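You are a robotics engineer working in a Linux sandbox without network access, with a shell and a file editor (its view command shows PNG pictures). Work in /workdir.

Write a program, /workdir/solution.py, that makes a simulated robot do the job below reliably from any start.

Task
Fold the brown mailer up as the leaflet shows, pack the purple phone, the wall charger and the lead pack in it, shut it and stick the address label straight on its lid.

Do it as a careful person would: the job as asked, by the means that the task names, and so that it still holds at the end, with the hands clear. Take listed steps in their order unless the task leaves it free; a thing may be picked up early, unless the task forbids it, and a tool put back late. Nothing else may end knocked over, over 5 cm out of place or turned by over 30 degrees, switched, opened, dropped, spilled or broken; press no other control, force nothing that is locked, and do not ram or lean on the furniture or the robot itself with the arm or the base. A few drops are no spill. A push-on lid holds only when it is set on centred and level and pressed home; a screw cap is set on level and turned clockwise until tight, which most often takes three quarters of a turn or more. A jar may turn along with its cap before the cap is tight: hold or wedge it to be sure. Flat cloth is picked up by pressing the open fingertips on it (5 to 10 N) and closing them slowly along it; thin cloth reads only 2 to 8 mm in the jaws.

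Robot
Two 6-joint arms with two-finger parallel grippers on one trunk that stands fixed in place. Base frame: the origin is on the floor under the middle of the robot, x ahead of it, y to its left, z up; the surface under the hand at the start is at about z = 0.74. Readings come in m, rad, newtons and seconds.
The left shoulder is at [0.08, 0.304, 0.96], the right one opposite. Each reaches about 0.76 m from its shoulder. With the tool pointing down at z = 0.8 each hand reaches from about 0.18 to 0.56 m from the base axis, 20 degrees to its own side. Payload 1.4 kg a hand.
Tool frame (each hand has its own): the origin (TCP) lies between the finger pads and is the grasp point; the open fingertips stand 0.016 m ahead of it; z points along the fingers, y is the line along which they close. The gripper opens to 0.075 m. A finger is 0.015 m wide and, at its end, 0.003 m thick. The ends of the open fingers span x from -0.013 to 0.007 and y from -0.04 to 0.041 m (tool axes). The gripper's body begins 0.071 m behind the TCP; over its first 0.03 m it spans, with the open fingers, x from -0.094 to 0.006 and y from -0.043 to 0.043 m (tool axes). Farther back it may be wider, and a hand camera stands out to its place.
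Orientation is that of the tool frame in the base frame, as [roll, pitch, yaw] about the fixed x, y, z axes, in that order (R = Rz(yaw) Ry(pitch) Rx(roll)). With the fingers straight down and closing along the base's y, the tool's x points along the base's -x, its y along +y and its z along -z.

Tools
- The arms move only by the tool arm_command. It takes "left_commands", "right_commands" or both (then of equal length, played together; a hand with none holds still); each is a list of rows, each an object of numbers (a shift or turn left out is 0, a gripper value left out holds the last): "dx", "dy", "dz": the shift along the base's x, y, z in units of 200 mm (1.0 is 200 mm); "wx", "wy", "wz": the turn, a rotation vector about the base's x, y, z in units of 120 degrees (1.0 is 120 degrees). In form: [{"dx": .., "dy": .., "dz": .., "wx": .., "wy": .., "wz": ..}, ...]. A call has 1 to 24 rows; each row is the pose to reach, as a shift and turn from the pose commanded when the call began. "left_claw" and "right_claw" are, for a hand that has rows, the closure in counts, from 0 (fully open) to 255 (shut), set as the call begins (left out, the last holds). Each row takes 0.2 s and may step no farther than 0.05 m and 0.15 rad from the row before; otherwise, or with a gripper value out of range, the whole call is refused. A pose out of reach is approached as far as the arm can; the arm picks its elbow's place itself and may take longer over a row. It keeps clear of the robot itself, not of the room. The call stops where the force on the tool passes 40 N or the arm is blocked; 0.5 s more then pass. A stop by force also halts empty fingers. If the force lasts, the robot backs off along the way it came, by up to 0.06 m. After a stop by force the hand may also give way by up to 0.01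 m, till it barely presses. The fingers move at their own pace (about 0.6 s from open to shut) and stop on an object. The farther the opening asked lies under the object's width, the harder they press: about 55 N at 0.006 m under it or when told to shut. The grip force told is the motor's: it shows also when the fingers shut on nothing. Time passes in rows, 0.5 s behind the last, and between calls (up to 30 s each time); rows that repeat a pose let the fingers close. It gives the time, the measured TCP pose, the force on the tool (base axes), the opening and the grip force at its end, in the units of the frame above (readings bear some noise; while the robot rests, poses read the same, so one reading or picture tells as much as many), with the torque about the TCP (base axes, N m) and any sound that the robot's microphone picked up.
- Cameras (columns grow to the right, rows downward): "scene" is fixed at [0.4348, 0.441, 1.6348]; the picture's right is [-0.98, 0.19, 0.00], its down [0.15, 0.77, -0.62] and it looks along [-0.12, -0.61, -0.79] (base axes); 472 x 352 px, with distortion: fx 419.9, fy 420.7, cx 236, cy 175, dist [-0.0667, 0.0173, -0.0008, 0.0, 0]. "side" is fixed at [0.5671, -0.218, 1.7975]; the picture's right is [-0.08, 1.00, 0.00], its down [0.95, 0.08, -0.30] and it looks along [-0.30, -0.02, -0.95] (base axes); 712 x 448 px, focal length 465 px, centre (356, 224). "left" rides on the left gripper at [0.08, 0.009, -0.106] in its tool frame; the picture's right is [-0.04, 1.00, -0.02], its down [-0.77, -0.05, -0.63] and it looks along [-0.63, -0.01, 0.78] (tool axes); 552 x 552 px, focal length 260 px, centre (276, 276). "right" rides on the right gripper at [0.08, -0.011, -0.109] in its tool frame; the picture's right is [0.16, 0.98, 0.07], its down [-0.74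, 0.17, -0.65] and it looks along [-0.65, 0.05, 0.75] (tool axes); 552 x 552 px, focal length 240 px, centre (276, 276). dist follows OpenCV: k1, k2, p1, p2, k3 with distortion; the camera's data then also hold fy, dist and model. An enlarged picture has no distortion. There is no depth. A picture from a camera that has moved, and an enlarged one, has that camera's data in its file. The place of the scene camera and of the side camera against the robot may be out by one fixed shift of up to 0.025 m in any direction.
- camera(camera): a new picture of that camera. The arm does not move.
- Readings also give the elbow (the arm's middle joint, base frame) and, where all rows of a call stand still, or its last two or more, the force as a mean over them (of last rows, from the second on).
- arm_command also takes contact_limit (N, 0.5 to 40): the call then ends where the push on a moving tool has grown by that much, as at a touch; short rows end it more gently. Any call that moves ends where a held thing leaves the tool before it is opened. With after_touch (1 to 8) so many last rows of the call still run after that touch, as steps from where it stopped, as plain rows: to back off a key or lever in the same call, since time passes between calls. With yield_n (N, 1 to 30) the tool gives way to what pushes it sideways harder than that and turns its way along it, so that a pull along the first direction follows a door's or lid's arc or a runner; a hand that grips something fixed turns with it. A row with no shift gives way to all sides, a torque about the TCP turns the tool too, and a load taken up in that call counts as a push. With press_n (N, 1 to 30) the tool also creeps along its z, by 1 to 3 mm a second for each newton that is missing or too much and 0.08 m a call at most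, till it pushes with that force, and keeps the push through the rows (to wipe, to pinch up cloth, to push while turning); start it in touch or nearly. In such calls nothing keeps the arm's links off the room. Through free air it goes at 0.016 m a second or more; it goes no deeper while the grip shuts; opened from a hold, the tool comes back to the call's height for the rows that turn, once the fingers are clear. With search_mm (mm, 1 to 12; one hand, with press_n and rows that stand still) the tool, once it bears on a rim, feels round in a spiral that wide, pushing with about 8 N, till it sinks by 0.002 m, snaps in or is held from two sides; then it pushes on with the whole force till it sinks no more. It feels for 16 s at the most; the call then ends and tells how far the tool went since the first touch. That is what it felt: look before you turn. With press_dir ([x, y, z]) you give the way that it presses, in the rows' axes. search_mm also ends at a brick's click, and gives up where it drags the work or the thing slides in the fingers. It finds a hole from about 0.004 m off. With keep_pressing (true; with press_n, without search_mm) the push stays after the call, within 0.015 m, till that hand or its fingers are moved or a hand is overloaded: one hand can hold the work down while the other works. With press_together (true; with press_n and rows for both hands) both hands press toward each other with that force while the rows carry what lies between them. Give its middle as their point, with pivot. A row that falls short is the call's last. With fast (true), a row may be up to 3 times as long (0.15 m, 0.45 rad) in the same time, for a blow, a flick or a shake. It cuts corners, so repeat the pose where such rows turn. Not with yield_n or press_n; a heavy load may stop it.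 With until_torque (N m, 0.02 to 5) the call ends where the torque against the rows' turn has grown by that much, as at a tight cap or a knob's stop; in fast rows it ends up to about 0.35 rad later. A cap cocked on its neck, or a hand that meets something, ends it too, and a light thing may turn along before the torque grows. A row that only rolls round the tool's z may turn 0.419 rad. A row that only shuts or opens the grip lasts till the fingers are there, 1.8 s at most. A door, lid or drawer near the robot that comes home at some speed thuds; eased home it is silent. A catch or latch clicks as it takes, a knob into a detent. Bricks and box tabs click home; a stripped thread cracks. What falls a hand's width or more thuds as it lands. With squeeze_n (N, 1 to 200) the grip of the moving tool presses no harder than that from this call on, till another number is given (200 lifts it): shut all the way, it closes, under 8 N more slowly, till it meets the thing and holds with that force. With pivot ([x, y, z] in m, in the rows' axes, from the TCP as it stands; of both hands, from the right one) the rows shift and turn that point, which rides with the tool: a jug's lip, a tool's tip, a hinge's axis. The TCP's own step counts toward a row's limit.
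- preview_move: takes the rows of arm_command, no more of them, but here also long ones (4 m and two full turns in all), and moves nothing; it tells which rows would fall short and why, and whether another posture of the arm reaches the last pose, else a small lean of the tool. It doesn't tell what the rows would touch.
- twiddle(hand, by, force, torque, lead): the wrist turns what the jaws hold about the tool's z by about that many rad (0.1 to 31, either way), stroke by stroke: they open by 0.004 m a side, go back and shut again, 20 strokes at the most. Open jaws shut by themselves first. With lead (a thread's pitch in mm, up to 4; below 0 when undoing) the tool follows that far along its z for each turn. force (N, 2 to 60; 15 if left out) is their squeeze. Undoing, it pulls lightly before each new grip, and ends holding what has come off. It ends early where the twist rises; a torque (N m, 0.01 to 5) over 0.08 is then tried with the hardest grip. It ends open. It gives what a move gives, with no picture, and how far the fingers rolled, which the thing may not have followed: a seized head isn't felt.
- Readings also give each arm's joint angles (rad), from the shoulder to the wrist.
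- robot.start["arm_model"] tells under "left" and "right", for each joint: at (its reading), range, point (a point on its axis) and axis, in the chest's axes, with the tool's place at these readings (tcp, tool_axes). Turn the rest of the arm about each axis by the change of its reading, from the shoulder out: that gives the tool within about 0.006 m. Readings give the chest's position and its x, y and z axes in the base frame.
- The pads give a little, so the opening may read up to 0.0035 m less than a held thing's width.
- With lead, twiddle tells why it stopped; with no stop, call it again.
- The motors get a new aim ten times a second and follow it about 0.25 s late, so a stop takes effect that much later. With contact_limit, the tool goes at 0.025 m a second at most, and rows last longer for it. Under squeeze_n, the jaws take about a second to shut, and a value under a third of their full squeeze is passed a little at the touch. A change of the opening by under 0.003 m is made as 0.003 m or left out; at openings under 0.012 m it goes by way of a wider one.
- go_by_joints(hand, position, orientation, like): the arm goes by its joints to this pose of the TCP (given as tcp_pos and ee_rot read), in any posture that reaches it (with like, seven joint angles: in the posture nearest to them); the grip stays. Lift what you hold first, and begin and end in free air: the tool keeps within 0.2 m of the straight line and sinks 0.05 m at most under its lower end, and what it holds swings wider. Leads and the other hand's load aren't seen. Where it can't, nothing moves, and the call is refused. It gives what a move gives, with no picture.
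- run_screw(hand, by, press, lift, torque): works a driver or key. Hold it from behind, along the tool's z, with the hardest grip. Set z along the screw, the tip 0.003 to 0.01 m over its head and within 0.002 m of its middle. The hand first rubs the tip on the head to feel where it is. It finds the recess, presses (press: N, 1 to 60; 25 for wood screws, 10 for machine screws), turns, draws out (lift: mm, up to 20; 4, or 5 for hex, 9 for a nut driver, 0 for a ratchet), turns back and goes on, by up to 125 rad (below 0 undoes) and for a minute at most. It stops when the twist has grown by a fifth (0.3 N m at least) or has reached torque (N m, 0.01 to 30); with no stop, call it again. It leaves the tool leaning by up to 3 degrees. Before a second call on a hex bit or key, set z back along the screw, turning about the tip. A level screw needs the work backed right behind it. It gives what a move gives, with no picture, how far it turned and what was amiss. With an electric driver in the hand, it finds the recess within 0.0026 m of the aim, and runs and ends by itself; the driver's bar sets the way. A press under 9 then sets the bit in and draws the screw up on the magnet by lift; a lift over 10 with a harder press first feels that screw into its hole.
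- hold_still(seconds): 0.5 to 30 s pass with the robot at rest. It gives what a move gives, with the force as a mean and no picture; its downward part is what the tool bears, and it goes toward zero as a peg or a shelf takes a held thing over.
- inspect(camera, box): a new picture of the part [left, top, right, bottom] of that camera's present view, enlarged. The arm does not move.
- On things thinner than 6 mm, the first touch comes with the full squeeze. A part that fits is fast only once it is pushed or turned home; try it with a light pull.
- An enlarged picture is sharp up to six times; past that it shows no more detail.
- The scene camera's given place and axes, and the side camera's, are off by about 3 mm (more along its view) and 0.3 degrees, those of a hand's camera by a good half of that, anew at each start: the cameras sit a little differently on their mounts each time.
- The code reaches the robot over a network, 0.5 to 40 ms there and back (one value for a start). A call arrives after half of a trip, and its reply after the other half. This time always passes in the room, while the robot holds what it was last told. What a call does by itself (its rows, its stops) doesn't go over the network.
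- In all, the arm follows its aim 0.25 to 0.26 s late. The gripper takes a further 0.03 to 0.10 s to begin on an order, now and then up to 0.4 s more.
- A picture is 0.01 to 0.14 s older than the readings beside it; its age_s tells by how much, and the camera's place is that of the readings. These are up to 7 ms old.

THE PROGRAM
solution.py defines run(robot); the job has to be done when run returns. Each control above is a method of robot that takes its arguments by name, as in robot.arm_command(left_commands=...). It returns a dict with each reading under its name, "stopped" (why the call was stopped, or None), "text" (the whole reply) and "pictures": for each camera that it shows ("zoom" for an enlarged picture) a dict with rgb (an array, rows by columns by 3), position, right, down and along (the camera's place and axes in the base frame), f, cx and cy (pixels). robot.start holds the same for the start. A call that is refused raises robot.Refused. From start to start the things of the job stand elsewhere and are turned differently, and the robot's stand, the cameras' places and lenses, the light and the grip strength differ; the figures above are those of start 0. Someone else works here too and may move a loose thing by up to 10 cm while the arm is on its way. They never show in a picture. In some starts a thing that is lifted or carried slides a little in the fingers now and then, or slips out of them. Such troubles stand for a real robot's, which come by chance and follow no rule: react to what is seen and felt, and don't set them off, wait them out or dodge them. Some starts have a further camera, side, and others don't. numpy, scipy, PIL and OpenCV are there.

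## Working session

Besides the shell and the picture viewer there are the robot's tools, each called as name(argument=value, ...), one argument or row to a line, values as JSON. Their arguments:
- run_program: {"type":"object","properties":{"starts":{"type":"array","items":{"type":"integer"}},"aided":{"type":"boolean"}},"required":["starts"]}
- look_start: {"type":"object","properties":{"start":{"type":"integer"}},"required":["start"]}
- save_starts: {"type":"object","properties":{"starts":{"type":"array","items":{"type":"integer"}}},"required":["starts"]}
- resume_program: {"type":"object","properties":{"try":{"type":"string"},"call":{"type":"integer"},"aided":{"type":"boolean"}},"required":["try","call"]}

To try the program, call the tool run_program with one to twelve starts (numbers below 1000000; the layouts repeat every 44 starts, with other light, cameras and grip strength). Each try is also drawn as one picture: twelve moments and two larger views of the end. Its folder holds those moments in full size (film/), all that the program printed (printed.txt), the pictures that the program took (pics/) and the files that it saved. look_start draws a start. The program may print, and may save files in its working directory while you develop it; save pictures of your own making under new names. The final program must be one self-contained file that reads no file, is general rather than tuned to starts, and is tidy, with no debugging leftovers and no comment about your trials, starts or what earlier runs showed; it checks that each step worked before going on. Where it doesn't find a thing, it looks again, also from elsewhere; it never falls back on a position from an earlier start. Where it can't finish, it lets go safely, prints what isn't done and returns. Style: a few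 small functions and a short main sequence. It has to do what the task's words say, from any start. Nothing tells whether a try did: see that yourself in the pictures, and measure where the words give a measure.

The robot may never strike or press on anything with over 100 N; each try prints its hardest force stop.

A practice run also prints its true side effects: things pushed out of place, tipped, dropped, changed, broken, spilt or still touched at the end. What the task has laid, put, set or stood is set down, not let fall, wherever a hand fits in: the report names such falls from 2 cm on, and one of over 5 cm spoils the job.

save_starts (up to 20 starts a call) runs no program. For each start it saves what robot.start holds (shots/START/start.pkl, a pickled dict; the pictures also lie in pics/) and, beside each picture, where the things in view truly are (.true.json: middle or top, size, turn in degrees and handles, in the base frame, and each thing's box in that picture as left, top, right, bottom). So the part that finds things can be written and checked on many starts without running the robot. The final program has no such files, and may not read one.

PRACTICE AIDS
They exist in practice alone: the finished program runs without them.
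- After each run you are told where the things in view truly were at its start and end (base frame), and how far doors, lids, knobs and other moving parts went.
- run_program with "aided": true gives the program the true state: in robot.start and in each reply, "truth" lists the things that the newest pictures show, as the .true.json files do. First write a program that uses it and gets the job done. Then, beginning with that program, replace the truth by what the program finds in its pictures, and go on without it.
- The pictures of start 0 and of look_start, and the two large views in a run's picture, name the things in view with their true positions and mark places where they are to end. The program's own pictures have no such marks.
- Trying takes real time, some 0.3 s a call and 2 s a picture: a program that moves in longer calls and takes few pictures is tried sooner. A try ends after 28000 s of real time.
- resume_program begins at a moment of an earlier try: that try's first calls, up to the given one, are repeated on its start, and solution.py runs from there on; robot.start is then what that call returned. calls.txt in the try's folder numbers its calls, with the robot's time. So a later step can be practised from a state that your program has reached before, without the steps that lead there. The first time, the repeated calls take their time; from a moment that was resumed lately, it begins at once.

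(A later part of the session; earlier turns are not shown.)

run_program(
  starts=[401,408,414,427,421,229,399,404,406,234],
  aided=true,
)

```text
start 401: the program ran to its end; ended at 1274 s after 917 calls; force stops 0; side effects: none; picture: runs/120_start401/film.png
truly, at the start (base frame, m): brown mailer middle [0.248, -0.024, 0.746], turned -93.0 degrees; purple phone middle [0.413, 0.185, 0.752], turned 92.0 degrees; brown mailer inside top [0.252, -0.025, 0.747], turned -93.0 degrees; wall charger middle [0.442, 0.327, 0.753], turned -63.0 degrees; lead pack middle [0.31, 0.298, 0.753], turned 178.0 degrees; address label middle [0.502, -0.301, 0.82], turned -116.0 degrees; brown mailer back wall middle [0.335, -0.029, 0.746], turned to -0.0 degrees (shut 90.0, open 0.0); brown mailer left inner wall middle [0.258, 0.164, 0.746], turned to 0.0 degrees (shut 90.0, open 0.0); brown mailer front wall middle [0.162, -0.02, 0.746], turned to 0.0 degrees (shut 90.0, open 0.0); brown mailer left wall top middle [0.256, 0.131, 0.746], turned to 0.0 degrees (shut 90.0, open 0.0); brown mailer left outer wall middle [0.254, 0.098, 0.746], turned to -0.0 degrees (shut 90.0, open 0.0); brown mailer right outer wall middle [0.243, -0.146, 0.746], turned to -0.0 degrees (shut 90.0, open 0.0); brown mailer left back ear middle [0.339, 0.085, 0.746], turned to 0.0 degrees (shut 90.0, open 0.0); brown mailer right back ear middle [0.328, -0.141, 0.746], turned to 0.0 degrees (shut 90.0, open 0.0); brown mailer left front ear middle [0.169, 0.093, 0.746], turned to -0.0 degrees (shut 90.0, open 0.0); brown mailer right front ear middle [0.158, -0.133, 0.746], turned to -0.0 degrees (shut 90.0, open 0.0)
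truly, at the end (base frame, m): brown mailer middle [0.359, -0.006, 0.746], turned -96.0 degrees; purple phone middle [0.344, 0.0, 0.754], turned 171.0 degrees; brown mailer inside top [0.363, -0.006, 0.747], turned -96.0 degrees; wall charger middle [0.347, -0.009, 0.786], turned -98.0 degrees; lead pack middle [0.345, -0.001, 0.77], turned 81.0 degrees; address label middle [0.355, -0.031, 0.807], turned -95.0 degrees; blue lead middle [0.336, -0.501, 0.747]; blue phone plug middle [0.439, -0.458, 0.749], turned -82.0 degrees; blue usb plug middle [0.447, -0.513, 0.749], turned -82.0 degrees; black lead middle [0.351, -0.614, 0.747]; black banana plug middle [0.457, -0.57, 0.75], turned -82.0 degrees; label feeder middle [0.539, -0.319, 0.782], turned -116.0 degrees; brown mailer right wall top middle [0.35, -0.094, 0.808], turned to 88.6 degrees (shut 90.0, open 0.0); brown mailer left wall top middle [0.368, 0.082, 0.808], turned to 89.1 degrees (shut 90.0, open 0.0); black banana plug middle [0.465, -0.626, 0.75], turned -82.0 degrees; brown mailer left front ear middle [0.336, 0.085, 0.776], turned to 89.5 degrees (shut 90.0, open 0.0)
truly, parts that move: brown mailer back wall turns from 90 (shut) to 0 (open) degrees: -0 at the start, -1.1 to 147.9 on the way, 91.2 at the end; brown mailer left inner wall turns from 90 (shut) to 0 (open) degrees: 0 at the start, -0.1 to 105.3 on the way, 90.2 at the end; brown mailer front wall turns from 90 (shut) to 0 (open) degrees: 0 at the start, 0 to 149.7 on the way, 89.2 at the end; brown mailer left wall top turns from 90 (shut) to 0 (open) degrees: 0 at the start, 0 to 103.6 on the way, 89.1 at the end; brown mailer left outer wall turns from 90 (shut) to 0 (open) degrees: -0 at the start, -0.4 to 90.4 on the way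, 89.6 at the end; brown mailer right outer wall turns from 90 (shut) to 0 (open) degrees: -0 at the start, -0 to 90.4 on the way, 89.6 at the end; brown mailer left back ear turns from 90 (shut) to 0 (open) degrees: 0 at the start, -26.2 to 145.3 on the way, 89.5 at the end; brown mailer right back ear turns from 90 (shut) to 0 (open) degrees: 0 at the start, -5.2 to 151.5 on the way, 89.5 at the end

start 408: the program ran to its end; ended at 1058 s after 736 calls; force stops 0; side effects: none; picture: runs/120_start408/film.png
truly, at the start (base frame, m): brown mailer middle [0.284, -0.283, 0.745], turned -14.0 degrees; purple phone middle [0.332, 0.137, 0.751], turned 32.0 degrees; brown mailer inside top [0.285, -0.28, 0.746], turned -14.0 degrees; wall charger middle [0.44, 0.118, 0.752], turned -126.0 degrees; lead pack middle [0.549, 0.087, 0.752], turned -42.0 degrees; address label middle [0.398, -0.501, 0.819], turned -98.0 degrees; brown mailer tuck flap middle [0.345, -0.035, 0.745], turned to -0.0 degrees (shut 90.0, open 0.0); brown mailer left lid wing middle [0.223, -0.089, 0.745], turned to 0.0 degrees (shut 90.0, open 0.0); brown mailer lid middle [0.325, -0.116, 0.745], turned to -0.0 degrees (shut 90.0, open 0.0); brown mailer back wall middle [0.305, -0.199, 0.745], turned to -0.0 degrees (shut 90.0, open 0.0); brown mailer left back ear middle [0.194, -0.174, 0.745], turned to 0.0 degrees (shut 90.0, open 0.0); brown mailer right lid wing middle [0.428, -0.14, 0.745], turned to 0.0 degrees (shut 90.0, open 0.0); brown mailer right outer wall middle [0.402, -0.313, 0.745], turned to -0.0 degrees (shut 90.0, open 0.0); brown mailer right back ear middle [0.414, -0.227, 0.745], turned to 0.0 degrees (shut 90.0, open 0.0); brown mailer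 front wall middle [0.263, -0.368, 0.745], turned to 0.0 degrees (shut 90.0, open 0.0); brown mailer left outer wall middle [0.165, -0.254, 0.745], turned to -0.0 degrees (shut 90.0, open 0.0)
truly, at the end (base frame, m): brown mailer middle [0.378, 0.008, 0.745], turned -81.0 degrees; purple phone middle [0.367, 0.004, 0.753], turned -174.0 degrees; brown mailer inside top [0.382, 0.008, 0.746], turned -81.0 degrees; wall charger middle [0.37, 0.014, 0.785], turned 95.0 degrees; lead pack middle [0.369, 0.006, 0.769], turned 97.0 degrees; address label middle [0.382, -0.023, 0.806], turned -80.0 degrees; label feeder middle [0.438, -0.507, 0.781], turned -98.0 degrees; blue phone plug middle [0.291, -0.634, 0.748], turned -97.0 degrees; brown mailer left wall top middle [0.364, 0.095, 0.807], turned to 88.8 degrees (shut 90.0, open 0.0); blue lead middle [0.18, -0.648, 0.746]; brown mailer left outer wall middle [0.364, 0.098, 0.776], turned to 89.6 degrees (shut 90.0, open 0.0); blue usb plug middle [0.284, -0.689, 0.748], turned -97.0 degrees; brown mailer left inner wall middle [0.365, 0.092, 0.776], turned to 90.5 degrees (shut 90.0, open 0.0); brown mailer left lid wing middle [0.365, 0.087, 0.781], turned to 95.1 degrees (shut 90.0, open 0.0); brown mailer left back ear middle [0.395, 0.1, 0.773], turned to 89.5 degrees (shut 90.0, open 0.0); brown mailer right wall top middle [0.392, -0.08, 0.807], turned to 87.4 degrees (shut 90.0, open 0.0)
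truly, parts that move: brown mailer tuck flap turns from 90 (shut) to 0 (open) degrees: -0 at the start, -0 to 114.4 on the way, 88.6 at the end; brown mailer left lid wing turns from 90 (shut) to 0 (open) degrees: 0 at the start, 0 to 168.8 on the way, 95.1 at the end; brown mailer lid turns from 90 (shut) to 0 (open) degrees: -0 at the start, -31.6 to 91 on the way, 91 at the end; brown mailer back wall turns from 90 (shut) to 0 (open) degrees: -0 at the start, -1.3 to 147.5 on the way, 91.2 at the end; brown mailer left back ear turns from 90 (shut) to 0 (open) degrees: 0 at the start, -26.1 to 144.1 on the way, 89.5 at the end; brown mailer right lid wing turns from 90 (shut) to 0 (open) degrees: 0 at the start, -0.9 to 166.1 on the way, 93.6 at the end; brown mailer right outer wall turns from 90 (shut) to 0 (open) degrees: -0 at the start, -0 to 90.4 on the way, 89.6 at the end; brown mailer right back ear turns from 90 (shut) to 0 (open) degrees: 0 at the start, -4.2 to 150.8 on the way, 89.5 at the end

start 414: the program ran to its end; ended at 1139 s after 775 calls; force stops 0; side effects: none; picture: runs/120_start414/film.png
truly, at the start (base frame, m): brown mailer middle [0.302, -0.148, 0.75], turned -86.0 degrees; purple phone middle [0.491, 0.089, 0.756], turned -121.0 degrees; brown mailer inside top [0.306, -0.148, 0.751], turned -86.0 degrees; wall charger middle [0.359, 0.212, 0.757], turned -44.0 degrees; lead pack middle [0.525, 0.219, 0.757], turned 143.0 degrees; address label middle [0.524, -0.438, 0.824], turned -47.0 degrees; brown mailer back wall middle [0.389, -0.141, 0.75], turned to -0.0 degrees (shut 90.0, open 0.0); brown mailer right back ear middle [0.396, -0.254, 0.75], turned to 0.0 degrees (shut 90.0, open 0.0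); brown mailer right outer wall middle [0.312, -0.27, 0.75], turned to -0.0 degrees (shut 90.0, open 0.0); brown mailer right wall top middle [0.314, -0.303, 0.75], turned to 0.0 degrees (shut 90.0, open 0.0); brown mailer lid middle [0.474, -0.135, 0.75], turned to -0.0 degrees (shut 90.0, open 0.0); brown mailer front wall middle [0.216, -0.155, 0.75], turned to 0.0 degrees (shut 90.0, open 0.0); brown mailer right lid wing middle [0.484, -0.24, 0.75], turned to 0.0 degrees (shut 90.0, open 0.0); brown mailer right front ear middle [0.226, -0.268, 0.75], turned to -0.0 degrees (shut 90.0, open 0.0); brown mailer right inner wall middle [0.317, -0.336, 0.75], turned to 0.0 degrees (shut 90.0, open 0.0); brown mailer left back ear middle [0.378, -0.029, 0.75], turned to 0.0 degrees (shut 90.0, open 0.0)
truly, at the end (base frame, m): brown mailer middle [0.372, 0.027, 0.75], turned -84.0 degrees; purple phone middle [0.358, 0.009, 0.758], turned 11.0 degrees; brown mailer inside top [0.376, 0.027, 0.751], turned -84.0 degrees; wall charger middle [0.36, 0.004, 0.79], turned -79.0 degrees; lead pack middle [0.36, 0.01, 0.774], turned 100.0 degrees; address label middle [0.374, 0.0, 0.811], turned -85.0 degrees; blue phone plug middle [0.402, -0.581, 0.753], turned -87.0 degrees; blue lead middle [0.296, -0.615, 0.751]; label feeder middle [0.553, -0.411, 0.786], turned -47.0 degrees; brown mailer left wall top middle [0.362, 0.115, 0.812], turned to 87.1 degrees (shut 90.0, open 0.0); blue usb plug middle [0.405, -0.637, 0.753], turned -87.0 degrees; brown mailer left front ear middle [0.331, 0.111, 0.78], turned to 89.5 degrees (shut 90.0, open 0.0); brown mailer left outer wall middle [0.362, 0.117, 0.781], turned to 89.6 degrees (shut 90.0, open 0.0); brown mailer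 left inner wall middle [0.363, 0.112, 0.782], turned to 92.5 degrees (shut 90.0, open 0.0); brown mailer left lid wing middle [0.363, 0.106, 0.787], turned to 95.7 degrees (shut 90.0, open 0.0); brown mailer left back ear middle [0.393, 0.118, 0.779], turned to 89.5 degrees (shut 90.0, open 0.0)
truly, parts that move: brown mailer back wall turns from 90 (shut) to 0 (open) degrees: -0 at the start, -2.1 to 147.4 on the way, 91.2 at the end; brown mailer right back ear turns from 90 (shut) to 0 (open) degrees: 0 at the start, -4.3 to 150.8 on the way, 89.5 at the end; brown mailer right outer wall turns from 90 (shut) to 0 (open) degrees: -0 at the start, -0 to 90.4 on the way, 89.6 at the end; brown mailer right wall top turns from 90 (shut) to 0 (open) degrees: 0 at the start, -0.1 to 102.9 on the way, 88.4 at the end; brown mailer lid turns from 90 (shut) to 0 (open) degrees: -0 at the start, -32 to 91 on the way, 91 at the end; brown mailer front wall turns from 90 (shut) to 0 (open) degrees: 0 at the start, 0 to 146.7 on the way, 89.2 at the end; brown mailer right lid wing turns from 90 (shut) to 0 (open) degrees: 0 at the start, -1.1 to 164.3 on the way, 92.6 at the end; brown mailer right front ear turns from 90 (shut) to 0 (open) degrees: -0 at the start, -12 to 152.8 on the way, 89.5 at the end

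start 427: the program ran to its end; ended at 1252 s after 865 calls; force stops 1, the hardest at 40 N; side effects: none; picture: runs/120_start427/film.png
truly, at the start (base frame, m): brown mailer middle [0.271, -0.042, 0.736], turned -93.0 degrees; purple phone middle [0.556, 0.194, 0.742], turned 32.0 degrees; brown mailer inside top [0.275, -0.042, 0.737], turned -93.0 degrees; wall charger middle [0.422, 0.211, 0.743], turned -121.0 degrees; lead pack middle [0.537, 0.104, 0.743], turned 144.0 degrees; address label middle [0.359, -0.382, 0.81], turned -125.0 degrees; brown mailer right outer wall middle [0.265, -0.164, 0.736], turned to -0.0 degrees (shut 90.0, open 0.0); brown mailer right back ear middle [0.351, -0.159, 0.736], turned to 0.0 degrees (shut 90.0, open 0.0); brown mailer right wall top middle [0.263, -0.197, 0.736], turned to 0.0 degrees (shut 90.0, open 0.0); brown mailer right inner wall middle [0.262, -0.23, 0.736], turned to 0.0 degrees (shut 90.0, open 0.0); brown mailer right front ear middle [0.18, -0.151, 0.736], turned to -0.0 degrees (shut 90.0, open 0.0); brown mailer back wall middle [0.358, -0.046, 0.736], turned to -0.0 degrees (shut 90.0, open 0.0); brown mailer right lid wing middle [0.44, -0.157, 0.736], turned to 0.0 degrees (shut 90.0, open 0.0); brown mailer front wall middle [0.185, -0.038, 0.736], turned to 0.0 degrees (shut 90.0, open 0.0); brown mailer lid middle [0.444, -0.051, 0.736], turned to -0.0 degrees (shut 90.0, open 0.0); brown mailer left back ear middle [0.362, 0.067, 0.736], turned to 0.0 degrees (shut 90.0, open 0.0)
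truly, at the end (base frame, m): brown mailer middle [0.38, 0.077, 0.736], turned -72.0 degrees; purple phone middle [0.377, 0.065, 0.744], turned -157.0 degrees; brown mailer inside top [0.384, 0.079, 0.737], turned -72.0 degrees; wall charger middle [0.374, 0.074, 0.776], turned 114.0 degrees; lead pack middle [0.376, 0.065, 0.76], turned 114.0 degrees; address label middle [0.389, 0.05, 0.797], turned -72.0 degrees; label feeder middle [0.393, -0.405, 0.772], turned -125.0 degrees; blue phone plug middle [0.33, -0.535, 0.739], turned -96.0 degrees; brown mailer left wall top middle [0.352, 0.161, 0.798], turned to 88.7 degrees (shut 90.0, open 0.0); blue lead middle [0.22, -0.551, 0.737]; blue usb plug middle [0.324, -0.591, 0.739], turned -96.0 degrees; brown mailer left outer wall middle [0.351, 0.164, 0.767], turned to 89.6 degrees (shut 90.0, open 0.0); brown mailer left back ear middle [0.381, 0.171, 0.765], turned to 89.5 degrees (shut 90.0, open 0.0); brown mailer left inner wall middle [0.353, 0.159, 0.768], turned to 90.6 degrees (shut 90.0, open 0.0); brown mailer left lid wing middle [0.355, 0.152, 0.773], turned to 99.5 degrees (shut 90.0, open 0.0); brown mailer left front ear middle [0.322, 0.151, 0.766], turned to 89.5 degrees (shut 90.0, open 0.0)
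truly, parts that move: brown mailer right outer wall turns from 90 (shut) to 0 (open) degrees: -0 at the start, -0 to 90.4 on the way, 89.6 at the end; brown mailer right back ear turns from 90 (shut) to 0 (open) degrees: 0 at the start, -4.5 to 153.3 on the way, 89.5 at the end; brown mailer right wall top turns from 90 (shut) to 0 (open) degrees: 0 at the start, 0 to 104 on the way, 87.3 at the end; brown mailer right inner wall turns from 90 (shut) to 0 (open) degrees: 0 at the start, 0 to 101.6 on the way, 92.5 at the end; brown mailer right front ear turns from 90 (shut) to 0 (open) degrees: -0 at the start, -14.9 to 153.6 on the way, 89.5 at the end; brown mailer back wall turns from 90 (shut) to 0 (open) degrees: -0 at the start, -2.6 to 147.6 on the way, 91.2 at the end; brown mailer right lid wing turns from 90 (shut) to 0 (open) degrees: 0 at the start, -1 to 163.3 on the way, 95.1 at the end; brown mailer front wall turns from 90 (shut) to 0 (open) degrees: 0 at the start, 0 to 148.1 on the way, 89.2 at the end

start 421: the program ran to its end; ended at 2093 s after 1530 calls; force stops 2, the hardest at 40 N; side effects: none; picture: runs/120_start421/film.png
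truly, at the start (base frame, m): brown mailer middle [0.416, 0.07, 0.741], turned 99.0 degrees; purple phone middle [0.259, 0.31, 0.748], turned 102.0 degrees; brown mailer inside top [0.412, 0.069, 0.742], turned 99.0 degrees; wall charger middle [0.274, 0.222, 0.748], turned -39.0 degrees; lead pack middle [0.522, 0.292, 0.748], turned 155.0 degrees; address label middle [0.4, -0.265, 0.815], turned -104.0 degrees; brown mailer right inner wall middle [0.387, 0.256, 0.741], turned to 0.0 degrees (shut 90.0, open 0.0); brown mailer right wall top middle [0.392, 0.223, 0.741], turned to 0.0 degrees (shut 90.0, open 0.0); brown mailer left lid wing middle [0.261, -0.062, 0.741], turned to 0.0 degrees (shut 90.0, open 0.0); brown mailer right outer wall middle [0.397, 0.19, 0.741], turned to -0.0 degrees (shut 90.0, open 0.0); brown mailer right back ear middle [0.314, 0.168, 0.741], turned to 0.0 degrees (shut 90.0, open 0.0); brown mailer lid middle [0.246, 0.043, 0.741], turned to -0.0 degrees (shut 90.0, open 0.0); brown mailer left back ear middle [0.35, -0.055, 0.741], turned to 0.0 degrees (shut 90.0, open 0.0); brown mailer back wall middle [0.33, 0.056, 0.741], turned to -0.0 degrees (shut 90.0, open 0.0); brown mailer tuck flap middle [0.164, 0.03, 0.741], turned to -0.0 degrees (shut 90.0, open 0.0); brown mailer right front ear middle [0.483, 0.195, 0.741], turned to -0.0 degrees (shut 90.0, open 0.0)
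truly, at the end (base frame, m): brown mailer middle [0.355, 0.029, 0.741], turned -70.0 degrees; purple phone middle [0.344, 0.016, 0.75], turned 20.0 degrees; brown mailer inside top [0.359, 0.03, 0.742], turned -70.0 degrees; wall charger middle [0.342, 0.032, 0.781], turned 109.0 degrees; lead pack middle [0.344, 0.022, 0.765], turned -70.0 degrees; address label middle [0.4, -0.265, 0.815], turned -104.0 degrees; brown mailer left lid wing middle [0.323, 0.102, 0.815], turned to 96.1 degrees (shut 90.0, open 0.0); brown mailer left wall top middle [0.324, 0.112, 0.803], turned to 87.9 degrees (shut 90.0, open 0.0); brown mailer left outer wall middle [0.324, 0.114, 0.772], turned to 89.6 degrees (shut 90.0, open 0.0); brown mailer left inner wall middle [0.325, 0.109, 0.773], turned to 91.4 degrees (shut 90.0, open 0.0); brown mailer left back ear middle [0.353, 0.122, 0.77], turned to 89.5 degrees (shut 90.0, open 0.0); brown mailer tuck flap middle [0.297, 0.007, 0.852], turned to 58.1 degrees (shut 90.0, open 0.0); brown mailer left front ear middle [0.295, 0.101, 0.77], turned to 89.5 degrees (shut 90.0, open 0.0); label feeder middle [0.439, -0.275, 0.778], turned -104.0 degrees; brown mailer lid middle [0.364, 0.032, 0.834], turned to 55.4 degrees (shut 90.0, open 0.0); brown mailer right lid wing middle [0.379, -0.048, 0.815], turned to 95.2 degrees (shut 90.0, open 0.0)
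truly, parts that move: brown mailer right inner wall turns from 90 (shut) to 0 (open) degrees: 0 at the start, 0 to 104.4 on the way, 92.4 at the end; brown mailer right wall top turns from 90 (shut) to 0 (open) degrees: 0 at the start, -0.1 to 104 on the way, 86.9 at the end; brown mailer left lid wing turns from 90 (shut) to 0 (open) degrees: 0 at the start, -14.1 to 167.8 on the way, 96.1 at the end; brown mailer right outer wall turns from 90 (shut) to 0 (open) degrees: -0 at the start, -0.8 to 90.4 on the way, 89.6 at the end; brown mailer right back ear turns from 90 (shut) to 0 (open) degrees: 0 at the start, -3.8 to 151.6 on the way, 89.5 at the end; brown mailer lid turns from 90 (shut) to 0 (open) degrees: -0 at the start, -30 to 87.1 on the way, 55.4 at the end; brown mailer left back ear turns from 90 (shut) to 0 (open) degrees: 0 at the start, -26.1 to 145.7 on the way, 89.5 at the end; brown mailer back wall turns from 90 (shut) to 0 (open) degrees: -0 at the start, -0.8 to 147.2 on the way, 90.9 at the end

start 229: the program ran to its end; ended at 1036 s after 665 calls; force stops 1, the hardest at 40 N; side effects: none; picture: runs/120_start229/film.png
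truly, at the start (base frame, m): brown mailer middle [0.357, 0.018, 0.735], turned -107.0 degrees; purple phone middle [0.411, 0.258, 0.742], turned -94.0 degrees; brown mailer inside top [0.361, 0.017, 0.736], turned -107.0 degrees; wall charger middle [0.671, 0.123, 0.742], turned 64.0 degrees; lead pack middle [0.581, 0.159, 0.742], turned -170.0 degrees; address label middle [0.462, -0.362, 0.809], turned -66.0 degrees; brown mailer left front ear middle [0.309, 0.152, 0.735], turned to -0.0 degrees (shut 90.0, open 0.0); brown mailer left outer wall middle [0.393, 0.135, 0.735], turned to -0.0 degrees (shut 90.0, open 0.0); brown mailer left wall top middle [0.403, 0.167, 0.735], turned to -0.0 degrees (shut 90.0, open 0.0); brown mailer front wall middle [0.274, 0.044, 0.735], turned to 0.0 degrees (shut 90.0, open 0.0); brown mailer left inner wall middle [0.413, 0.198, 0.735], turned to -0.0 degrees (shut 90.0, open 0.0); brown mailer right wall top middle [0.311, -0.13, 0.735], turned to -0.0 degrees (shut 90.0, open 0.0); brown mailer right inner wall middle [0.301, -0.161, 0.735], turned to -0.0 degrees (shut 90.0, open 0.0); brown mailer right outer wall middle [0.321, -0.098, 0.735], turned to -0.0 degrees (shut 90.0, open 0.0); brown mailer right front ear middle [0.242, -0.064, 0.735], turned to -0.0 degrees (shut 90.0, open 0.0); brown mailer right back ear middle [0.405, -0.115, 0.735], turned to -0.0 degrees (shut 90.0, open 0.0)
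truly, at the end (base frame, m): brown mailer middle [0.386, 0.001, 0.735], turned -95.0 degrees; purple phone middle [0.376, 0.001, 0.743], turned -7.0 degrees; brown mailer inside top [0.39, 0.0, 0.736], turned -95.0 degrees; wall charger middle [0.378, -0.002, 0.775], turned -97.0 degrees; lead pack middle [0.377, 0.003, 0.759], turned 83.0 degrees; address label middle [0.383, -0.029, 0.796], turned -96.0 degrees; blue phone plug middle [0.34, -0.524, 0.738], turned -104.0 degrees; blue lead middle [0.229, -0.525, 0.736]; label feeder middle [0.499, -0.346, 0.771], turned -66.0 degrees; blue usb plug middle [0.327, -0.578, 0.738], turned -104.0 degrees; black banana plug middle [0.315, -0.635, 0.739], turned -104.0 degrees; black lead middle [0.2, -0.635, 0.736]; brown mailer right wall top middle [0.379, -0.088, 0.797], turned to 87.3 degrees (shut 90.0, open 0.0); brown mailer left wall top middle [0.393, 0.089, 0.797], turned to 88.7 degrees (shut 90.0, open 0.0); black banana plug middle [0.302, -0.689, 0.739], turned -104.0 degrees; brown mailer right front ear middle [0.348, -0.085, 0.764], turned to 89.5 degrees (shut 90.0, open 0.0)
truly, parts that move: brown mailer left front ear turns from 90 (shut) to 0 (open) degrees: -0 at the start, -14.1 to 153.8 on the way, 89.5 at the end; brown mailer left outer wall turns from 90 (shut) to 0 (open) degrees: -0 at the start, -0 to 90.4 on the way, 89.6 at the end; brown mailer left wall top turns from 90 (shut) to 0 (open) degrees: -0 at the start, -0 to 103.5 on the way, 88.7 at the end; brown mailer front wall turns from 90 (shut) to 0 (open) degrees: 0 at the start, 0 to 147.7 on the way, 89.2 at the end; brown mailer left inner wall turns from 90 (shut) to 0 (open) degrees: -0 at the start, -0 to 105.6 on the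 way, 90.7 at the end; brown mailer right wall top turns from 90 (shut) to 0 (open) degrees: -0 at the start, -0 to 103.9 on the way, 87.3 at the end; brown mailer right inner wall turns from 90 (shut) to 0 (open) degrees: -0 at the start, -0.1 to 108.3 on the way, 92.7 at the end; brown mailer right outer wall turns from 90 (shut) to 0 (open) degrees: -0 at the start, -0 to 90.4 on the way, 89.6 at the end

start 399: the program ran to its end; ended at 1030 s after 697 calls; force stops 0; side effects: none; picture: runs/120_start399/film.png
truly, at the start (base frame, m): brown mailer middle [0.36, -0.096, 0.746], turned -113.0 degrees; purple phone middle [0.29, 0.134, 0.753], turned 143.0 degrees; brown mailer inside top [0.364, -0.097, 0.747], turned -113.0 degrees; wall charger middle [0.428, 0.108, 0.755], turned 56.0 degrees; lead pack middle [0.602, 0.098, 0.753], turned 0.0 degrees; address label middle [0.411, -0.442, 0.82], turned -115.0 degrees; brown mailer left front ear middle [0.326, 0.042, 0.746], turned to -0.0 degrees (shut 90.0, open 0.0); brown mailer left inner wall middle [0.434, 0.078, 0.746], turned to -0.0 degrees (shut 90.0, open 0.0); brown mailer left wall top middle [0.421, 0.047, 0.746], turned to -0.0 degrees (shut 90.0, open 0.0); brown mailer left outer wall middle [0.408, 0.017, 0.746], turned to -0.0 degrees (shut 90.0, open 0.0); brown mailer right outer wall middle [0.313, -0.208, 0.746], turned to -0.0 degrees (shut 90.0, open 0.0); brown mailer right front ear middle [0.238, -0.166, 0.746], turned to -0.0 degrees (shut 90.0, open 0.0); brown mailer front wall middle [0.281, -0.062, 0.746], turned to 0.0 degrees (shut 90.0, open 0.0); brown mailer right wall top middle [0.3, -0.238, 0.746], turned to 0.0 degrees (shut 90.0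, open 0.0); brown mailer right inner wall middle [0.287, -0.269, 0.746], turned to 0.0 degrees (shut 90.0, open 0.0); brown mailer right back ear middle [0.395, -0.233, 0.746], turned to 0.0 degrees (shut 90.0, open 0.0)
truly, at the end (base frame, m): brown mailer middle [0.368, -0.024, 0.746], turned -94.0 degrees; purple phone middle [0.36, -0.022, 0.755], turned 174.0 degrees; brown mailer inside top [0.372, -0.024, 0.747], turned -94.0 degrees; wall charger middle [0.363, -0.031, 0.786], turned -96.0 degrees; lead pack middle [0.362, -0.023, 0.77], turned 84.0 degrees; address label middle [0.366, -0.051, 0.808], turned -93.0 degrees; label feeder middle [0.448, -0.459, 0.783], turned -115.0 degrees; brown mailer right wall top middle [0.363, -0.113, 0.809], turned to 87.3 degrees (shut 90.0, open 0.0); blue phone plug middle [0.35, -0.644, 0.75], turned -98.0 degrees; brown mailer right outer wall middle [0.363, -0.115, 0.778], turned to 89.6 degrees (shut 90.0, open 0.0); brown mailer right front ear middle [0.331, -0.111, 0.776], turned to 89.5 degrees (shut 90.0, open 0.0); brown mailer right inner wall middle [0.363, -0.11, 0.778], turned to 92.8 degrees (shut 90.0, open 0.0); brown mailer right lid wing middle [0.363, -0.104, 0.783], turned to 96.1 degrees (shut 90.0, open 0.0); blue lead middle [0.239, -0.657, 0.748]; brown mailer right back ear middle [0.393, -0.114, 0.775], turned to 89.5 degrees (shut 90.0, open 0.0); blue usb plug middle [0.343, -0.699, 0.75], turned -98.0 degrees
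truly, parts that move: brown mailer left front ear turns from 90 (shut) to 0 (open) degrees: -0 at the start, -9.5 to 152.9 on the way, 89.5 at the end; brown mailer left inner wall turns from 90 (shut) to 0 (open) degrees: -0 at the start, -0 to 105.4 on the way, 92.7 at the end; brown mailer left wall top turns from 90 (shut) to 0 (open) degrees: -0 at the start, -0.1 to 103 on the way, 87.1 at the end; brown mailer left outer wall turns from 90 (shut) to 0 (open) degrees: -0 at the start, -0.9 to 90.4 on the way, 89.6 at the end; brown mailer right outer wall turns from 90 (shut) to 0 (open) degrees: -0 at the start, -0 to 90.4 on the way, 89.6 at the end; brown mailer right front ear turns from 90 (shut) to 0 (open) degrees: -0 at the start, -9.5 to 154.9 on the way, 89.5 at the end; brown mailer front wall turns from 90 (shut) to 0 (open) degrees: 0 at the start, 0 to 145.5 on the way, 89.2 at the end; brown mailer right wall top turns from 90 (shut) to 0 (open) degrees: 0 at the start, 0 to 103.9 on the way, 87.3 at the end

start 404: the program ran to its end; ended at 957 s after 670 calls; force stops 0; side effects: none; picture: runs/120_start404/film.png
truly, at the start (base frame, m): brown mailer middle [0.348, 0.012, 0.744], turned -94.0 degrees; purple phone middle [0.371, 0.291, 0.751], turned -109.0 degrees; brown mailer inside top [0.352, 0.012, 0.745], turned -94.0 degrees; wall charger middle [0.516, 0.341, 0.751], turned 119.0 degrees; lead pack middle [0.557, 0.213, 0.751], turned -151.0 degrees; address label middle [0.443, -0.209, 0.818], turned -110.0 degrees; blue lead middle [0.32, -0.464, 0.746]; blue phone plug middle [0.43, -0.442, 0.748], turned -93.0 degrees; blue usb plug middle [0.427, -0.498, 0.748], turned -93.0 degrees; black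 lead middle [0.313, -0.578, 0.746]; brown mailer left inner wall middle [0.361, 0.199, 0.744], turned to 0.0 degrees (shut 90.0, open 0.0); black banana plug middle [0.426, -0.556, 0.749], turned -93.0 degrees; brown mailer left wall top middle [0.359, 0.167, 0.744], turned to 0.0 degrees (shut 90.0, open 0.0); brown mailer left outer wall middle [0.357, 0.134, 0.744], turned to -0.0 degrees (shut 90.0, open 0.0); brown mailer left front ear middle [0.271, 0.131, 0.744], turned to -0.0 degrees (shut 90.0, open 0.0); brown mailer right inner wall middle [0.335, -0.176, 0.744], turned to 0.0 degrees (shut 90.0, open 0.0)
truly, at the end (base frame, m): brown mailer middle [0.375, 0.011, 0.744], turned -95.0 degrees; purple phone middle [0.361, 0.013, 0.753], turned 176.0 degrees; brown mailer inside top [0.378, 0.011, 0.745], turned -95.0 degrees; wall charger middle [0.365, 0.024, 0.784], turned 84.0 degrees; lead pack middle [0.362, 0.01, 0.768], turned -95.0 degrees; address label middle [0.373, -0.017, 0.806], turned -94.0 degrees; blue lead middle [0.32, -0.464, 0.746]; blue phone plug middle [0.43, -0.442, 0.748], turned -93.0 degrees; blue usb plug middle [0.427, -0.498, 0.748], turned -93.0 degrees; black lead middle [0.313, -0.578, 0.746]; black banana plug middle [0.426, -0.556, 0.749], turned -93.0 degrees; label feeder middle [0.481, -0.223, 0.781], turned -110.0 degrees; black banana plug middle [0.423, -0.612, 0.749], turned -93.0 degrees; brown mailer left wall top middle [0.383, 0.099, 0.806], turned to 88.7 degrees (shut 90.0, open 0.0); brown mailer left front ear middle [0.351, 0.102, 0.774], turned to 89.5 degrees (shut 90.0, open 0.0); brown mailer left outer wall middle [0.383, 0.102, 0.776], turned to 89.6 degrees (shut 90.0, open 0.0)
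truly, parts that move: brown mailer left inner wall turns from 90 (shut) to 0 (open) degrees: 0 at the start, 0 to 108.4 on the way, 90.7 at the end; brown mailer left wall top turns from 90 (shut) to 0 (open) degrees: 0 at the start, 0 to 103.7 on the way, 88.7 at the end; brown mailer left outer wall turns from 90 (shut) to 0 (open) degrees: -0 at the start, -0 to 90.4 on the way, 89.6 at the end; brown mailer left front ear turns from 90 (shut) to 0 (open) degrees: -0 at the start, -13.9 to 154.8 on the way, 89.5 at the end; brown mailer right inner wall turns from 90 (shut) to 0 (open) degrees: 0 at the start, 0 to 105.3 on the way, 90.3 at the end; brown mailer right wall top turns from 90 (shut) to 0 (open) degrees: 0 at the start, 0 to 103.4 on the way, 89 at the end; brown mailer right outer wall turns from 90 (shut) to 0 (open) degrees: -0 at the start, -0 to 90.4 on the way, 89.6 at the end; brown mailer right front ear turns from 90 (shut) to 0 (open) degrees: -0 at the start, -13.9 to 154.1 on the way, 89.5 at the end

start 406: the program ran to its end; ended at 949 s after 687 calls; force stops 0; side effects: none; picture: runs/120_start406/film.png
truly, at the start (base frame, m): brown mailer middle [0.32, 0.075, 0.731], turned -48.0 degrees; purple phone middle [0.35, 0.418, 0.737], turned 109.0 degrees; brown mailer inside top [0.323, 0.078, 0.732], turned -48.0 degrees; wall charger middle [0.212, 0.356, 0.738], turned -58.0 degrees; lead pack middle [0.545, 0.36, 0.738], turned -84.0 degrees; address label middle [0.38, -0.252, 0.805], turned -74.0 degrees; brown mailer front wall middle [0.256, 0.016, 0.731], turned to 0.0 degrees (shut 90.0, open 0.0); brown mailer left front ear middle [0.181, 0.101, 0.731], turned to -0.0 degrees (shut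 90.0, open 0.0); brown mailer right front ear middle [0.334, -0.066, 0.731], turned to -0.0 degrees (shut 90.0, open 0.0); brown mailer left lid wing middle [0.378, 0.27, 0.731], turned to 0.0 degrees (shut 90.0, open 0.0); brown mailer left outer wall middle [0.238, 0.165, 0.731], turned to -0.0 degrees (shut 90.0, open 0.0); brown mailer right outer wall middle [0.403, -0.015, 0.731], turned to -0.0 degrees (shut 90.0, open 0.0); brown mailer back wall middle [0.385, 0.134, 0.731], turned to -0.0 degrees (shut 90.0, open 0.0); brown mailer left wall top middle [0.216, 0.19, 0.731], turned to 0.0 degrees (shut 90.0, open 0.0); brown mailer right wall top middle [0.425, -0.04, 0.731], turned to 0.0 degrees (shut 90.0, open 0.0); brown mailer left back ear middle [0.307, 0.216, 0.731], turned to 0.0 degrees (shut 90.0, open 0.0)
truly, at the end (base frame, m): brown mailer middle [0.349, 0.054, 0.731], turned -81.0 degrees; purple phone middle [0.349, 0.057, 0.739], turned 9.0 degrees; brown mailer inside top [0.353, 0.055, 0.732], turned -81.0 degrees; wall charger middle [0.172, 0.338, 0.738], turned -66.0 degrees; lead pack middle [0.35, 0.059, 0.755], turned -81.0 degrees; address label middle [0.38, -0.252, 0.805], turned -74.0 degrees; brown mailer left lid wing middle [0.405, 0.169, 0.847], turned to -8.0 degrees (shut 90.0, open 0.0); brown mailer tuck flap middle [0.436, 0.067, 0.927], turned to 0.0 degrees (shut 90.0, open 0.0); brown mailer left wall top middle [0.335, 0.142, 0.793], turned to 87.2 degrees (shut 90.0, open 0.0); brown mailer lid middle [0.417, 0.065, 0.846], turned to -12.4 degrees (shut 90.0, open 0.0); brown mailer left outer wall middle [0.335, 0.144, 0.762], turned to 89.6 degrees (shut 90.0, open 0.0); brown mailer left front ear middle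 [0.304, 0.137, 0.761], turned to 89.5 degrees (shut 90.0, open 0.0); brown mailer left inner wall middle [0.336, 0.139, 0.763], turned to 92.8 degrees (shut 90.0, open 0.0); label feeder middle [0.418, -0.241, 0.767], turned -74.0 degrees; brown mailer left back ear middle [0.367, 0.146, 0.761], turned to 89.5 degrees (shut 90.0, open 0.0); brown mailer right lid wing middle [0.433, -0.04, 0.848], turned to 0.2 degrees (shut 90.0, open 0.0)
truly, parts that move: brown mailer front wall turns from 90 (shut) to 0 (open) degrees: 0 at the start, 0 to 147 on the way, 89.1 at the end; brown mailer left front ear turns from 90 (shut) to 0 (open) degrees: -0 at the start, -12.6 to 155.1 on the way, 89.5 at the end; brown mailer right front ear turns from 90 (shut) to 0 (open) degrees: -0 at the start, -12.6 to 154.6 on the way, 89.5 at the end; brown mailer left lid wing turns from 90 (shut) to 0 (open) degrees: 0 at the start, -12 to 1 on the way, -8 at the end; brown mailer left outer wall turns from 90 (shut) to 0 (open) degrees: -0 at the start, -0.6 to 90.4 on the way, 89.6 at the end; brown mailer right outer wall turns from 90 (shut) to 0 (open) degrees: -0 at the start, -0.5 to 90.4 on the way, 89.6 at the end; brown mailer back wall turns from 90 (shut) to 0 (open) degrees: -0 at the start, -2.3 to 147.4 on the way, 89.3 at the end; brown mailer left wall top turns from 90 (shut) to 0 (open) degrees: 0 at the start, -0.1 to 103.4 on the way, 87.2 at the end

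start 234: the program ran to its end; ended at 994 s after 641 calls; force stops 0; side effects: none; picture: runs/120_start234/film.png
truly, at the start (base frame, m): brown mailer middle [0.382, -0.116, 0.739], turned -69.0 degrees; purple phone middle [0.439, 0.162, 0.746], turned 2.0 degrees; brown mailer inside top [0.386, -0.114, 0.74], turned -69.0 degrees; wall charger middle [0.644, -0.037, 0.748], turned 0.0 degrees; lead pack middle [0.552, 0.13, 0.746], turned -99.0 degrees; address label middle [0.484, -0.478, 0.813], turned -77.0 degrees; brown mailer right front ear middle [0.342, -0.252, 0.739], turned to -0.0 degrees (shut 90.0, open 0.0); brown mailer front wall middle [0.301, -0.146, 0.739], turned to 0.0 degrees (shut 90.0, open 0.0); brown mailer right outer wall middle [0.425, -0.23, 0.739], turned to -0.0 degrees (shut 90.0, open 0.0); brown mailer right wall top middle [0.437, -0.261, 0.739], turned to 0.0 degrees (shut 90.0, open 0.0); brown mailer right inner wall middle [0.449, -0.292, 0.739], turned to 0.0 degrees (shut 90.0, open 0.0); brown mailer right back ear middle [0.502, -0.192, 0.739], turned to 0.0 degrees (shut 90.0, open 0.0); brown mailer left front ear middle [0.263, -0.04, 0.739], turned to -0.0 degrees (shut 90.0, open 0.0); brown mailer back wall middle [0.464, -0.085, 0.739], turned to -0.0 degrees (shut 90.0, open 0.0); brown mailer left outer wall middle [0.339, -0.002, 0.739], turned to -0.0 degrees (shut 90.0, open 0.0); brown mailer left wall top middle [0.328, 0.03, 0.739], turned to -0.0 degrees (shut 90.0, open 0.0)
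truly, at the end (base frame, m): brown mailer middle [0.388, 0.007, 0.739], turned -86.0 degrees; purple phone middle [0.368, 0.0, 0.748], turned 4.0 degrees; brown mailer inside top [0.392, 0.007, 0.74], turned -86.0 degrees; wall charger middle [0.37, 0.012, 0.779], turned 94.0 degrees; lead pack middle [0.371, 0.002, 0.763], turned 94.0 degrees; address label middle [0.389, -0.022, 0.8], turned -86.0 degrees; label feeder middle [0.523, -0.469, 0.776], turned -77.0 degrees; blue phone plug middle [0.318, -0.6, 0.742], turned -103.0 degrees; blue lead middle [0.207, -0.603, 0.74]; blue usb plug middle [0.306, -0.655, 0.743], turned -103.0 degrees; brown mailer left wall top middle [0.381, 0.096, 0.801], turned to 87.2 degrees (shut 90.0, open 0.0); brown mailer right wall top middle [0.395, -0.081, 0.801], turned to 87.3 degrees (shut 90.0, open 0.0); brown mailer left front ear middle [0.35, 0.093, 0.769], turned to 89.5 degrees (shut 90.0, open 0.0); brown mailer left outer wall middle [0.381, 0.098, 0.77], turned to 89.6 degrees (shut 90.0, open 0.0); brown mailer left inner wall middle [0.382, 0.093, 0.771], turned to 92.5 degrees (shut 90.0, open 0.0); brown mailer left lid wing middle [0.382, 0.087, 0.776], turned to 96.8 degrees (shut 90.0, open 0.0)
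truly, parts that move: brown mailer right front ear turns from 90 (shut) to 0 (open) degrees: -0 at the start, -13.5 to 153.5 on the way, 89.5 at the end; brown mailer front wall turns from 90 (shut) to 0 (open) degrees: 0 at the start, 0 to 147.4 on the way, 89.3 at the end; brown mailer right outer wall turns from 90 (shut) to 0 (open) degrees: -0 at the start, -0 to 90.4 on the way, 89.6 at the end; brown mailer right wall top turns from 90 (shut) to 0 (open) degrees: 0 at the start, 0 to 104 on the way, 87.3 at the end; brown mailer right inner wall turns from 90 (shut) to 0 (open) degrees: 0 at the start, 0 to 106.6 on the way, 92.8 at the end; brown mailer right back ear turns from 90 (shut) to 0 (open) degrees: 0 at the start, -4.8 to 151.4 on the way, 89.5 at the end; brown mailer left front ear turns from 90 (shut) to 0 (open) degrees: -0 at the start, -13.5 to 153.7 on the way, 89.5 at the end; brown mailer back wall turns from 90 (shut) to 0 (open) degrees: -0 at the start, -2.1 to 147.7 on the way, 91.1 at the end
```

```bash
cd /workdir && ./sum
```

```text
## 120_start229: prep#53 F243 B286 L368 R439 p442 pack#514 p514 W565 T585 S613 lab659 JOBS#659 
T raise_front_wall 167 stopped in row 2 (right hand): the force on the tool passed its limit at 40 N
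END t1035 phone 1 -10 8 88 | pack -1 -9 24 178 | charg 4 -8 40 -2 | label 30 -0 61 -1 | 89 91 91 89 90 90 90 90 96 94 90 90 87 89 93 91
## 120_start234: prep#54 F202 B249 L331 R398 p401 pack#486 p486 W537 T557 S585 lab635 JOBS#635 
END t993 phone 6 -20 9 90 | pack 4 -17 24 180 | charg -6 -18 40 180 | label 29 -1 61 -0 | 89 91 91 89 90 90 90 90 95 97 90 90 87 87 93 92
## 120_start399: prep#58 F246 B301 L386 R458 p461 pack#530 p530 W585 T607 S640 lab689 JOBS#689 
END t1028 phone -1 -8 9 -92 | pack -1 -6 24 178 | charg 7 -4 40 -2 | label 27 -0 62 1 | 89 91 91 89 90 90 90 90 96 91 90 90 87 87 93 93
## 120_start401: prep#58 F380 B435 L534 F639 B639 L639 R687 p690 pack#750 p750 W805 T827 S860 lab909 JOBS#909 
T fold_right_side 629 the right side wall did not click in
END t1273 phone -4 -16 8 -93 | pack -4 -14 24 177 | charg 4 -12 40 -2 | label 25 -1 61 1 | 89 91 91 89 90 90 90 90 98 97 90 90 89 89 91 90
## 120_start404: prep#70 F198 B253 L356 R438 p447 pack#520 p520 W557 T579 S612 lab662 JOBS#662 
END t956 phone -1 -14 9 -89 | pack 2 -13 24 -0 | charg -12 -11 40 179 | label 28 0 62 1 | 89 91 91 89 90 90 90 90 92 93 90 90 89 89 90 91
## 120_start406: prep#58 F261 B311 L405 R490 p499 p552 p579 p606 p633 p660 JOBS#687 
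T raise_front_wall 119 left hand (row 11: the arm would meet the robot's body; short by 0.009 m and 0.0 rad)
T pack 542 left hand (row 24: the arm would meet the robot's body; short by 0.01 m and 0.017 rad)
T pack 569 left hand (row 1: the arm would meet the robot's body; short by 0.009 m and 0.017 rad)
While letting go: stopped in row 2 (left hand): the arm was blocked (arm near the robot's body); the commanded pose is now the measured one
GAVE UP packing it
END t949 phone -3 0 8 90 | pack -5 2 24 -0 | charg -308 -130 7 15 | label 307 -17 74 7 | 89 89 -12 0 90 90 90 90 0 -8 90 90 90 87 90 93
## 120_start408: prep#58 F263 B313 L410 R481 p484 pack#567 p567 W622 T644 S677 lab728 JOBS#728 
END t1057 phone 2 -11 8 -93 | pack 1 -9 24 178 | charg -7 -7 40 176 | label 31 -1 61 1 | 89 91 91 89 90 90 90 90 94 95 90 90 87 89 93 90
## 120_start414: prep#58 F302 B352 L453 R532 p535 pack#604 p604 W660 T682 S715 lab767 JOBS#767 
END t1138 phone 16 -16 8 95 | pack 16 -14 24 -176 | charg 22 -14 40 5 | label 27 -1 61 -1 | 89 91 91 89 90 90 90 90 93 96 90 90 88 87 91 92
## 120_start421: prep#59 F428 B478 L581 R658 p667 pack#729 p729 W785 T807 W925 T925 W1046 T1046 W1167 T1167 W1288 T1288 W1409 T1409 JOBS#1530 
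T raise_front_wall 107 stopped in row 7 (left hand): the force on the tool passed its limit at 40 N
T raise_front_wall 259 stopped in row 2 (right hand): the force on the tool passed its limit at 40 N
T shut_lid 913 the lid is not shut
T shut_lid 1034 the lid is not shut
GAVE UP shutting it
END t2093 phone 8 -15 9 90 | pack 3 -13 24 0 | charg -7 -11 40 179 | label 292 -58 74 -34 | 91 91 55 58 90 90 90 90 95 96 90 90 87 88 92 91
## 120_start427: prep#59 F294 B344 L439 F511 B511 L511 R554 p563 pack#624 p624 W752 T774 S807 lab857 JOBS#857 
T fold_right_side 500 stopped in row 2 (left hand): the force on the tool passed its limit at 40 N
T fold_wings 699 the lid's wings do not stay folded
END t1251 phone 10 -7 8 -85 | pack 10 -8 24 -174 | charg 1 -7 40 -174 | label 28 0 61 -0 | 89 91 91 89 90 90 90 90 95 100 90 90 87 89 92 91
```

```bash
cd /workdir && ./last 421 800 862; echo; ./last 401 826 860
```

```text
#800 close_gent3 [391 32 -87] L=-4 T=3 |r g5/0 f0 0 0 p33 64 202
#801 close_gent4 [397 33 -87] T=10 |r g1/53 f0 0 0 p34 57 202
#802 fold_tuck10 [395 33 -87] L=-20 T=95 |r g1/53 f-1 2 -4 p33 62 170
#803 fold_tuck11 [392 30 -88] L=33 T=37 |r g1/54 f0 1 -1 p33 -39 161
#804 fold_tuck12 [386 28 -88] L=13 T=49 |r g1/53 f-1 0 0 p33 -1 181
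#805 fold_tuck13 |r g1/53 f-1 2 -1 p33 -2 182
#806 fold_tuck13 |r g30/0 f-1 1 0 p33 -2 181
#807 fold_tuck13 |r g30/0 f0 1 -1 p59 -32 200
#811 fold_tuck14 LOOK96 [386 28 -88] : e0 0 -0 q0.78 ~
== #807 fold_tuck t1211 [386 28 -88] 
#818 tuck_in6 LOOK97 [386 28 -88] : e0 1 -0 q0.78 ~
#819 tuck_in7 L=47 T=68 |r g42/1 f0 1 0 p1 -29 125
#823 tuck_in8 LOOK98 [386 28 -88] : e0 1 -0 q0.85 ~
#824 tuck_in9 |l g0/41 f0 0 0 p-6 64 43
#825 tuck_in11 [387 29 -88] T=92 |l g0/41 f0 -1 1 p-5 62 43|r g42/1 f-1 2 -1 p-1 -25 116
#826 tuck_in11 L=53 T=106 |l g0/41 f-1 -2 1 p-5 61 42|r g42/1 f-1 3 -1 p-3 -22 106
#827 tuck_in11 L=69 |l g0/40 f-1 -1 1 p-6 61 42|r g42/1 f1 2 -1 p-2 -32 82
#828 tuck_in13 [372 28 -82] T=103 |l g0/40 f1 0 -1 p1 80 44|r g42/0 f3 -2 3 p-4 -37 79
#829 tuck_in14 [380 29 -83] L=41 T=59 |l g0/41 f1 0 -1 p-83 101 73|r g42/0 f0 0 0 p-3 -42 153
#833 tuck_in16 LOOK99 [380 29 -83] : e0 1 1 q0.84 ~
#839 tuck_in6 LOOK100 [380 29 -83] : e1 0 0 q0.84 ~
#840 tuck_in7 L=53 |r g42/0 f0 0 -1 p2 -22 125
#844 tuck_in8 LOOK101 [380 29 -83] : e1 1 0 q0.83 ~
#845 tuck_in9 |l g0/41 f0 0 0 p-7 64 44
#846 tuck_in11 [380 30 -83] L=61 |l g0/41 f0 -1 1 p-6 62 43|r g42/0 f1 1 0 p-3 -20 118
#847 tuck_in11 L=66 |l g0/41 f-1 -1 1 p-6 62 43|r g42/1 f0 3 -1 p-6 -23 109
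#848 tuck_in11 L=87 T=56 |l g0/41 f-1 -2 1 p-6 62 43|r g42/1 f0 3 -1 p0 -34 76
#849 tuck_in13 L=78 T=60 |l g0/40 f1 0 -1 p-6 66 45|r g42/0 f2 -1 2 p4 -55 73
#850 tuck_in14 L=49 |l g0/41 f0 0 0 p-90 86 71|r g42/0 f0 0 1 p1 -49 152
#854 tuck_in16 LOOK102 [380 30 -83] : e0 -0 0 rw+7 q0.87 ~
#860 tuck_in6 LOOK103 [380 30 -83] : e1 -0 0 q0.82 ~
#861 tuck_in7 [381 30 -83] L=55 |r g42/0 f0 0 0 p3 -21 124

#826 fold_tuck13 |r g30/0 f-1 2 -1 p30 -3 183
#827 fold_tuck13 |r g30/0 f-2 4 -2 p58 -34 200
#831 fold_tuck14 LOOK96 [376 3 -92] : e-1 3 1 q0.81 ~
== #827 fold_tuck t1158 [376 3 -92] 
#834 tuck_in6 go B=91 |r g42/0 f1 0 1 p28 19 175
#838 tuck_in6 LOOK97 [376 3 -92] : e-1 3 1 q0.80 ~
#839 tuck_in7 L=45 T=72 |r g42/1 f-1 1 -2 p-1 -28 128
#843 tuck_in8 LOOK98 [376 3 -92] : e-1 3 1 q0.78 ~
#844 tuck_in9 |l g0/38 f0 0 0 p-9 63 43
#845 tuck_in11 T=93 |l g0/38 f0 -1 0 p-9 61 42|r g42/1 f-2 3 -2 p-4 -24 119
#846 tuck_in11 L=51 T=111 |l g0/39 f-1 -2 0 p-9 61 42|r g42/2 f0 2 -2 p-6 -21 107
#847 tuck_in11 L=66 |l g0/38 f-1 -2 1 p-9 61 42|r g42/1 f0 2 -2 p-7 -30 85
#848 tuck_in13 [366 -1 -96] T=104 |l g0/39 f1 0 -1 p-19 71 45|r g42/1 f1 -1 0 p-3 -39 82
#849 tuck_in14 |l g0/38 f1 0 -1 p-107 87 70|r g42/0 f1 -1 1 p-5 -43 154
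#853 tuck_in16 LOOK99 [366 -1 -96] : e-1 3 1 T+6 q0.84 ~
#858 shut_lid6 LOOK100 [366 -1 -96] : e-1 3 1 T+6 rw-5 q0.84 ~
#859 shut_lid7 L=90 T=90 |r g0/36 f0 0 -1 p0 -45 60
#860 shut_lid8 |r g0/37 f0 0 1 p-4 -41 136
```

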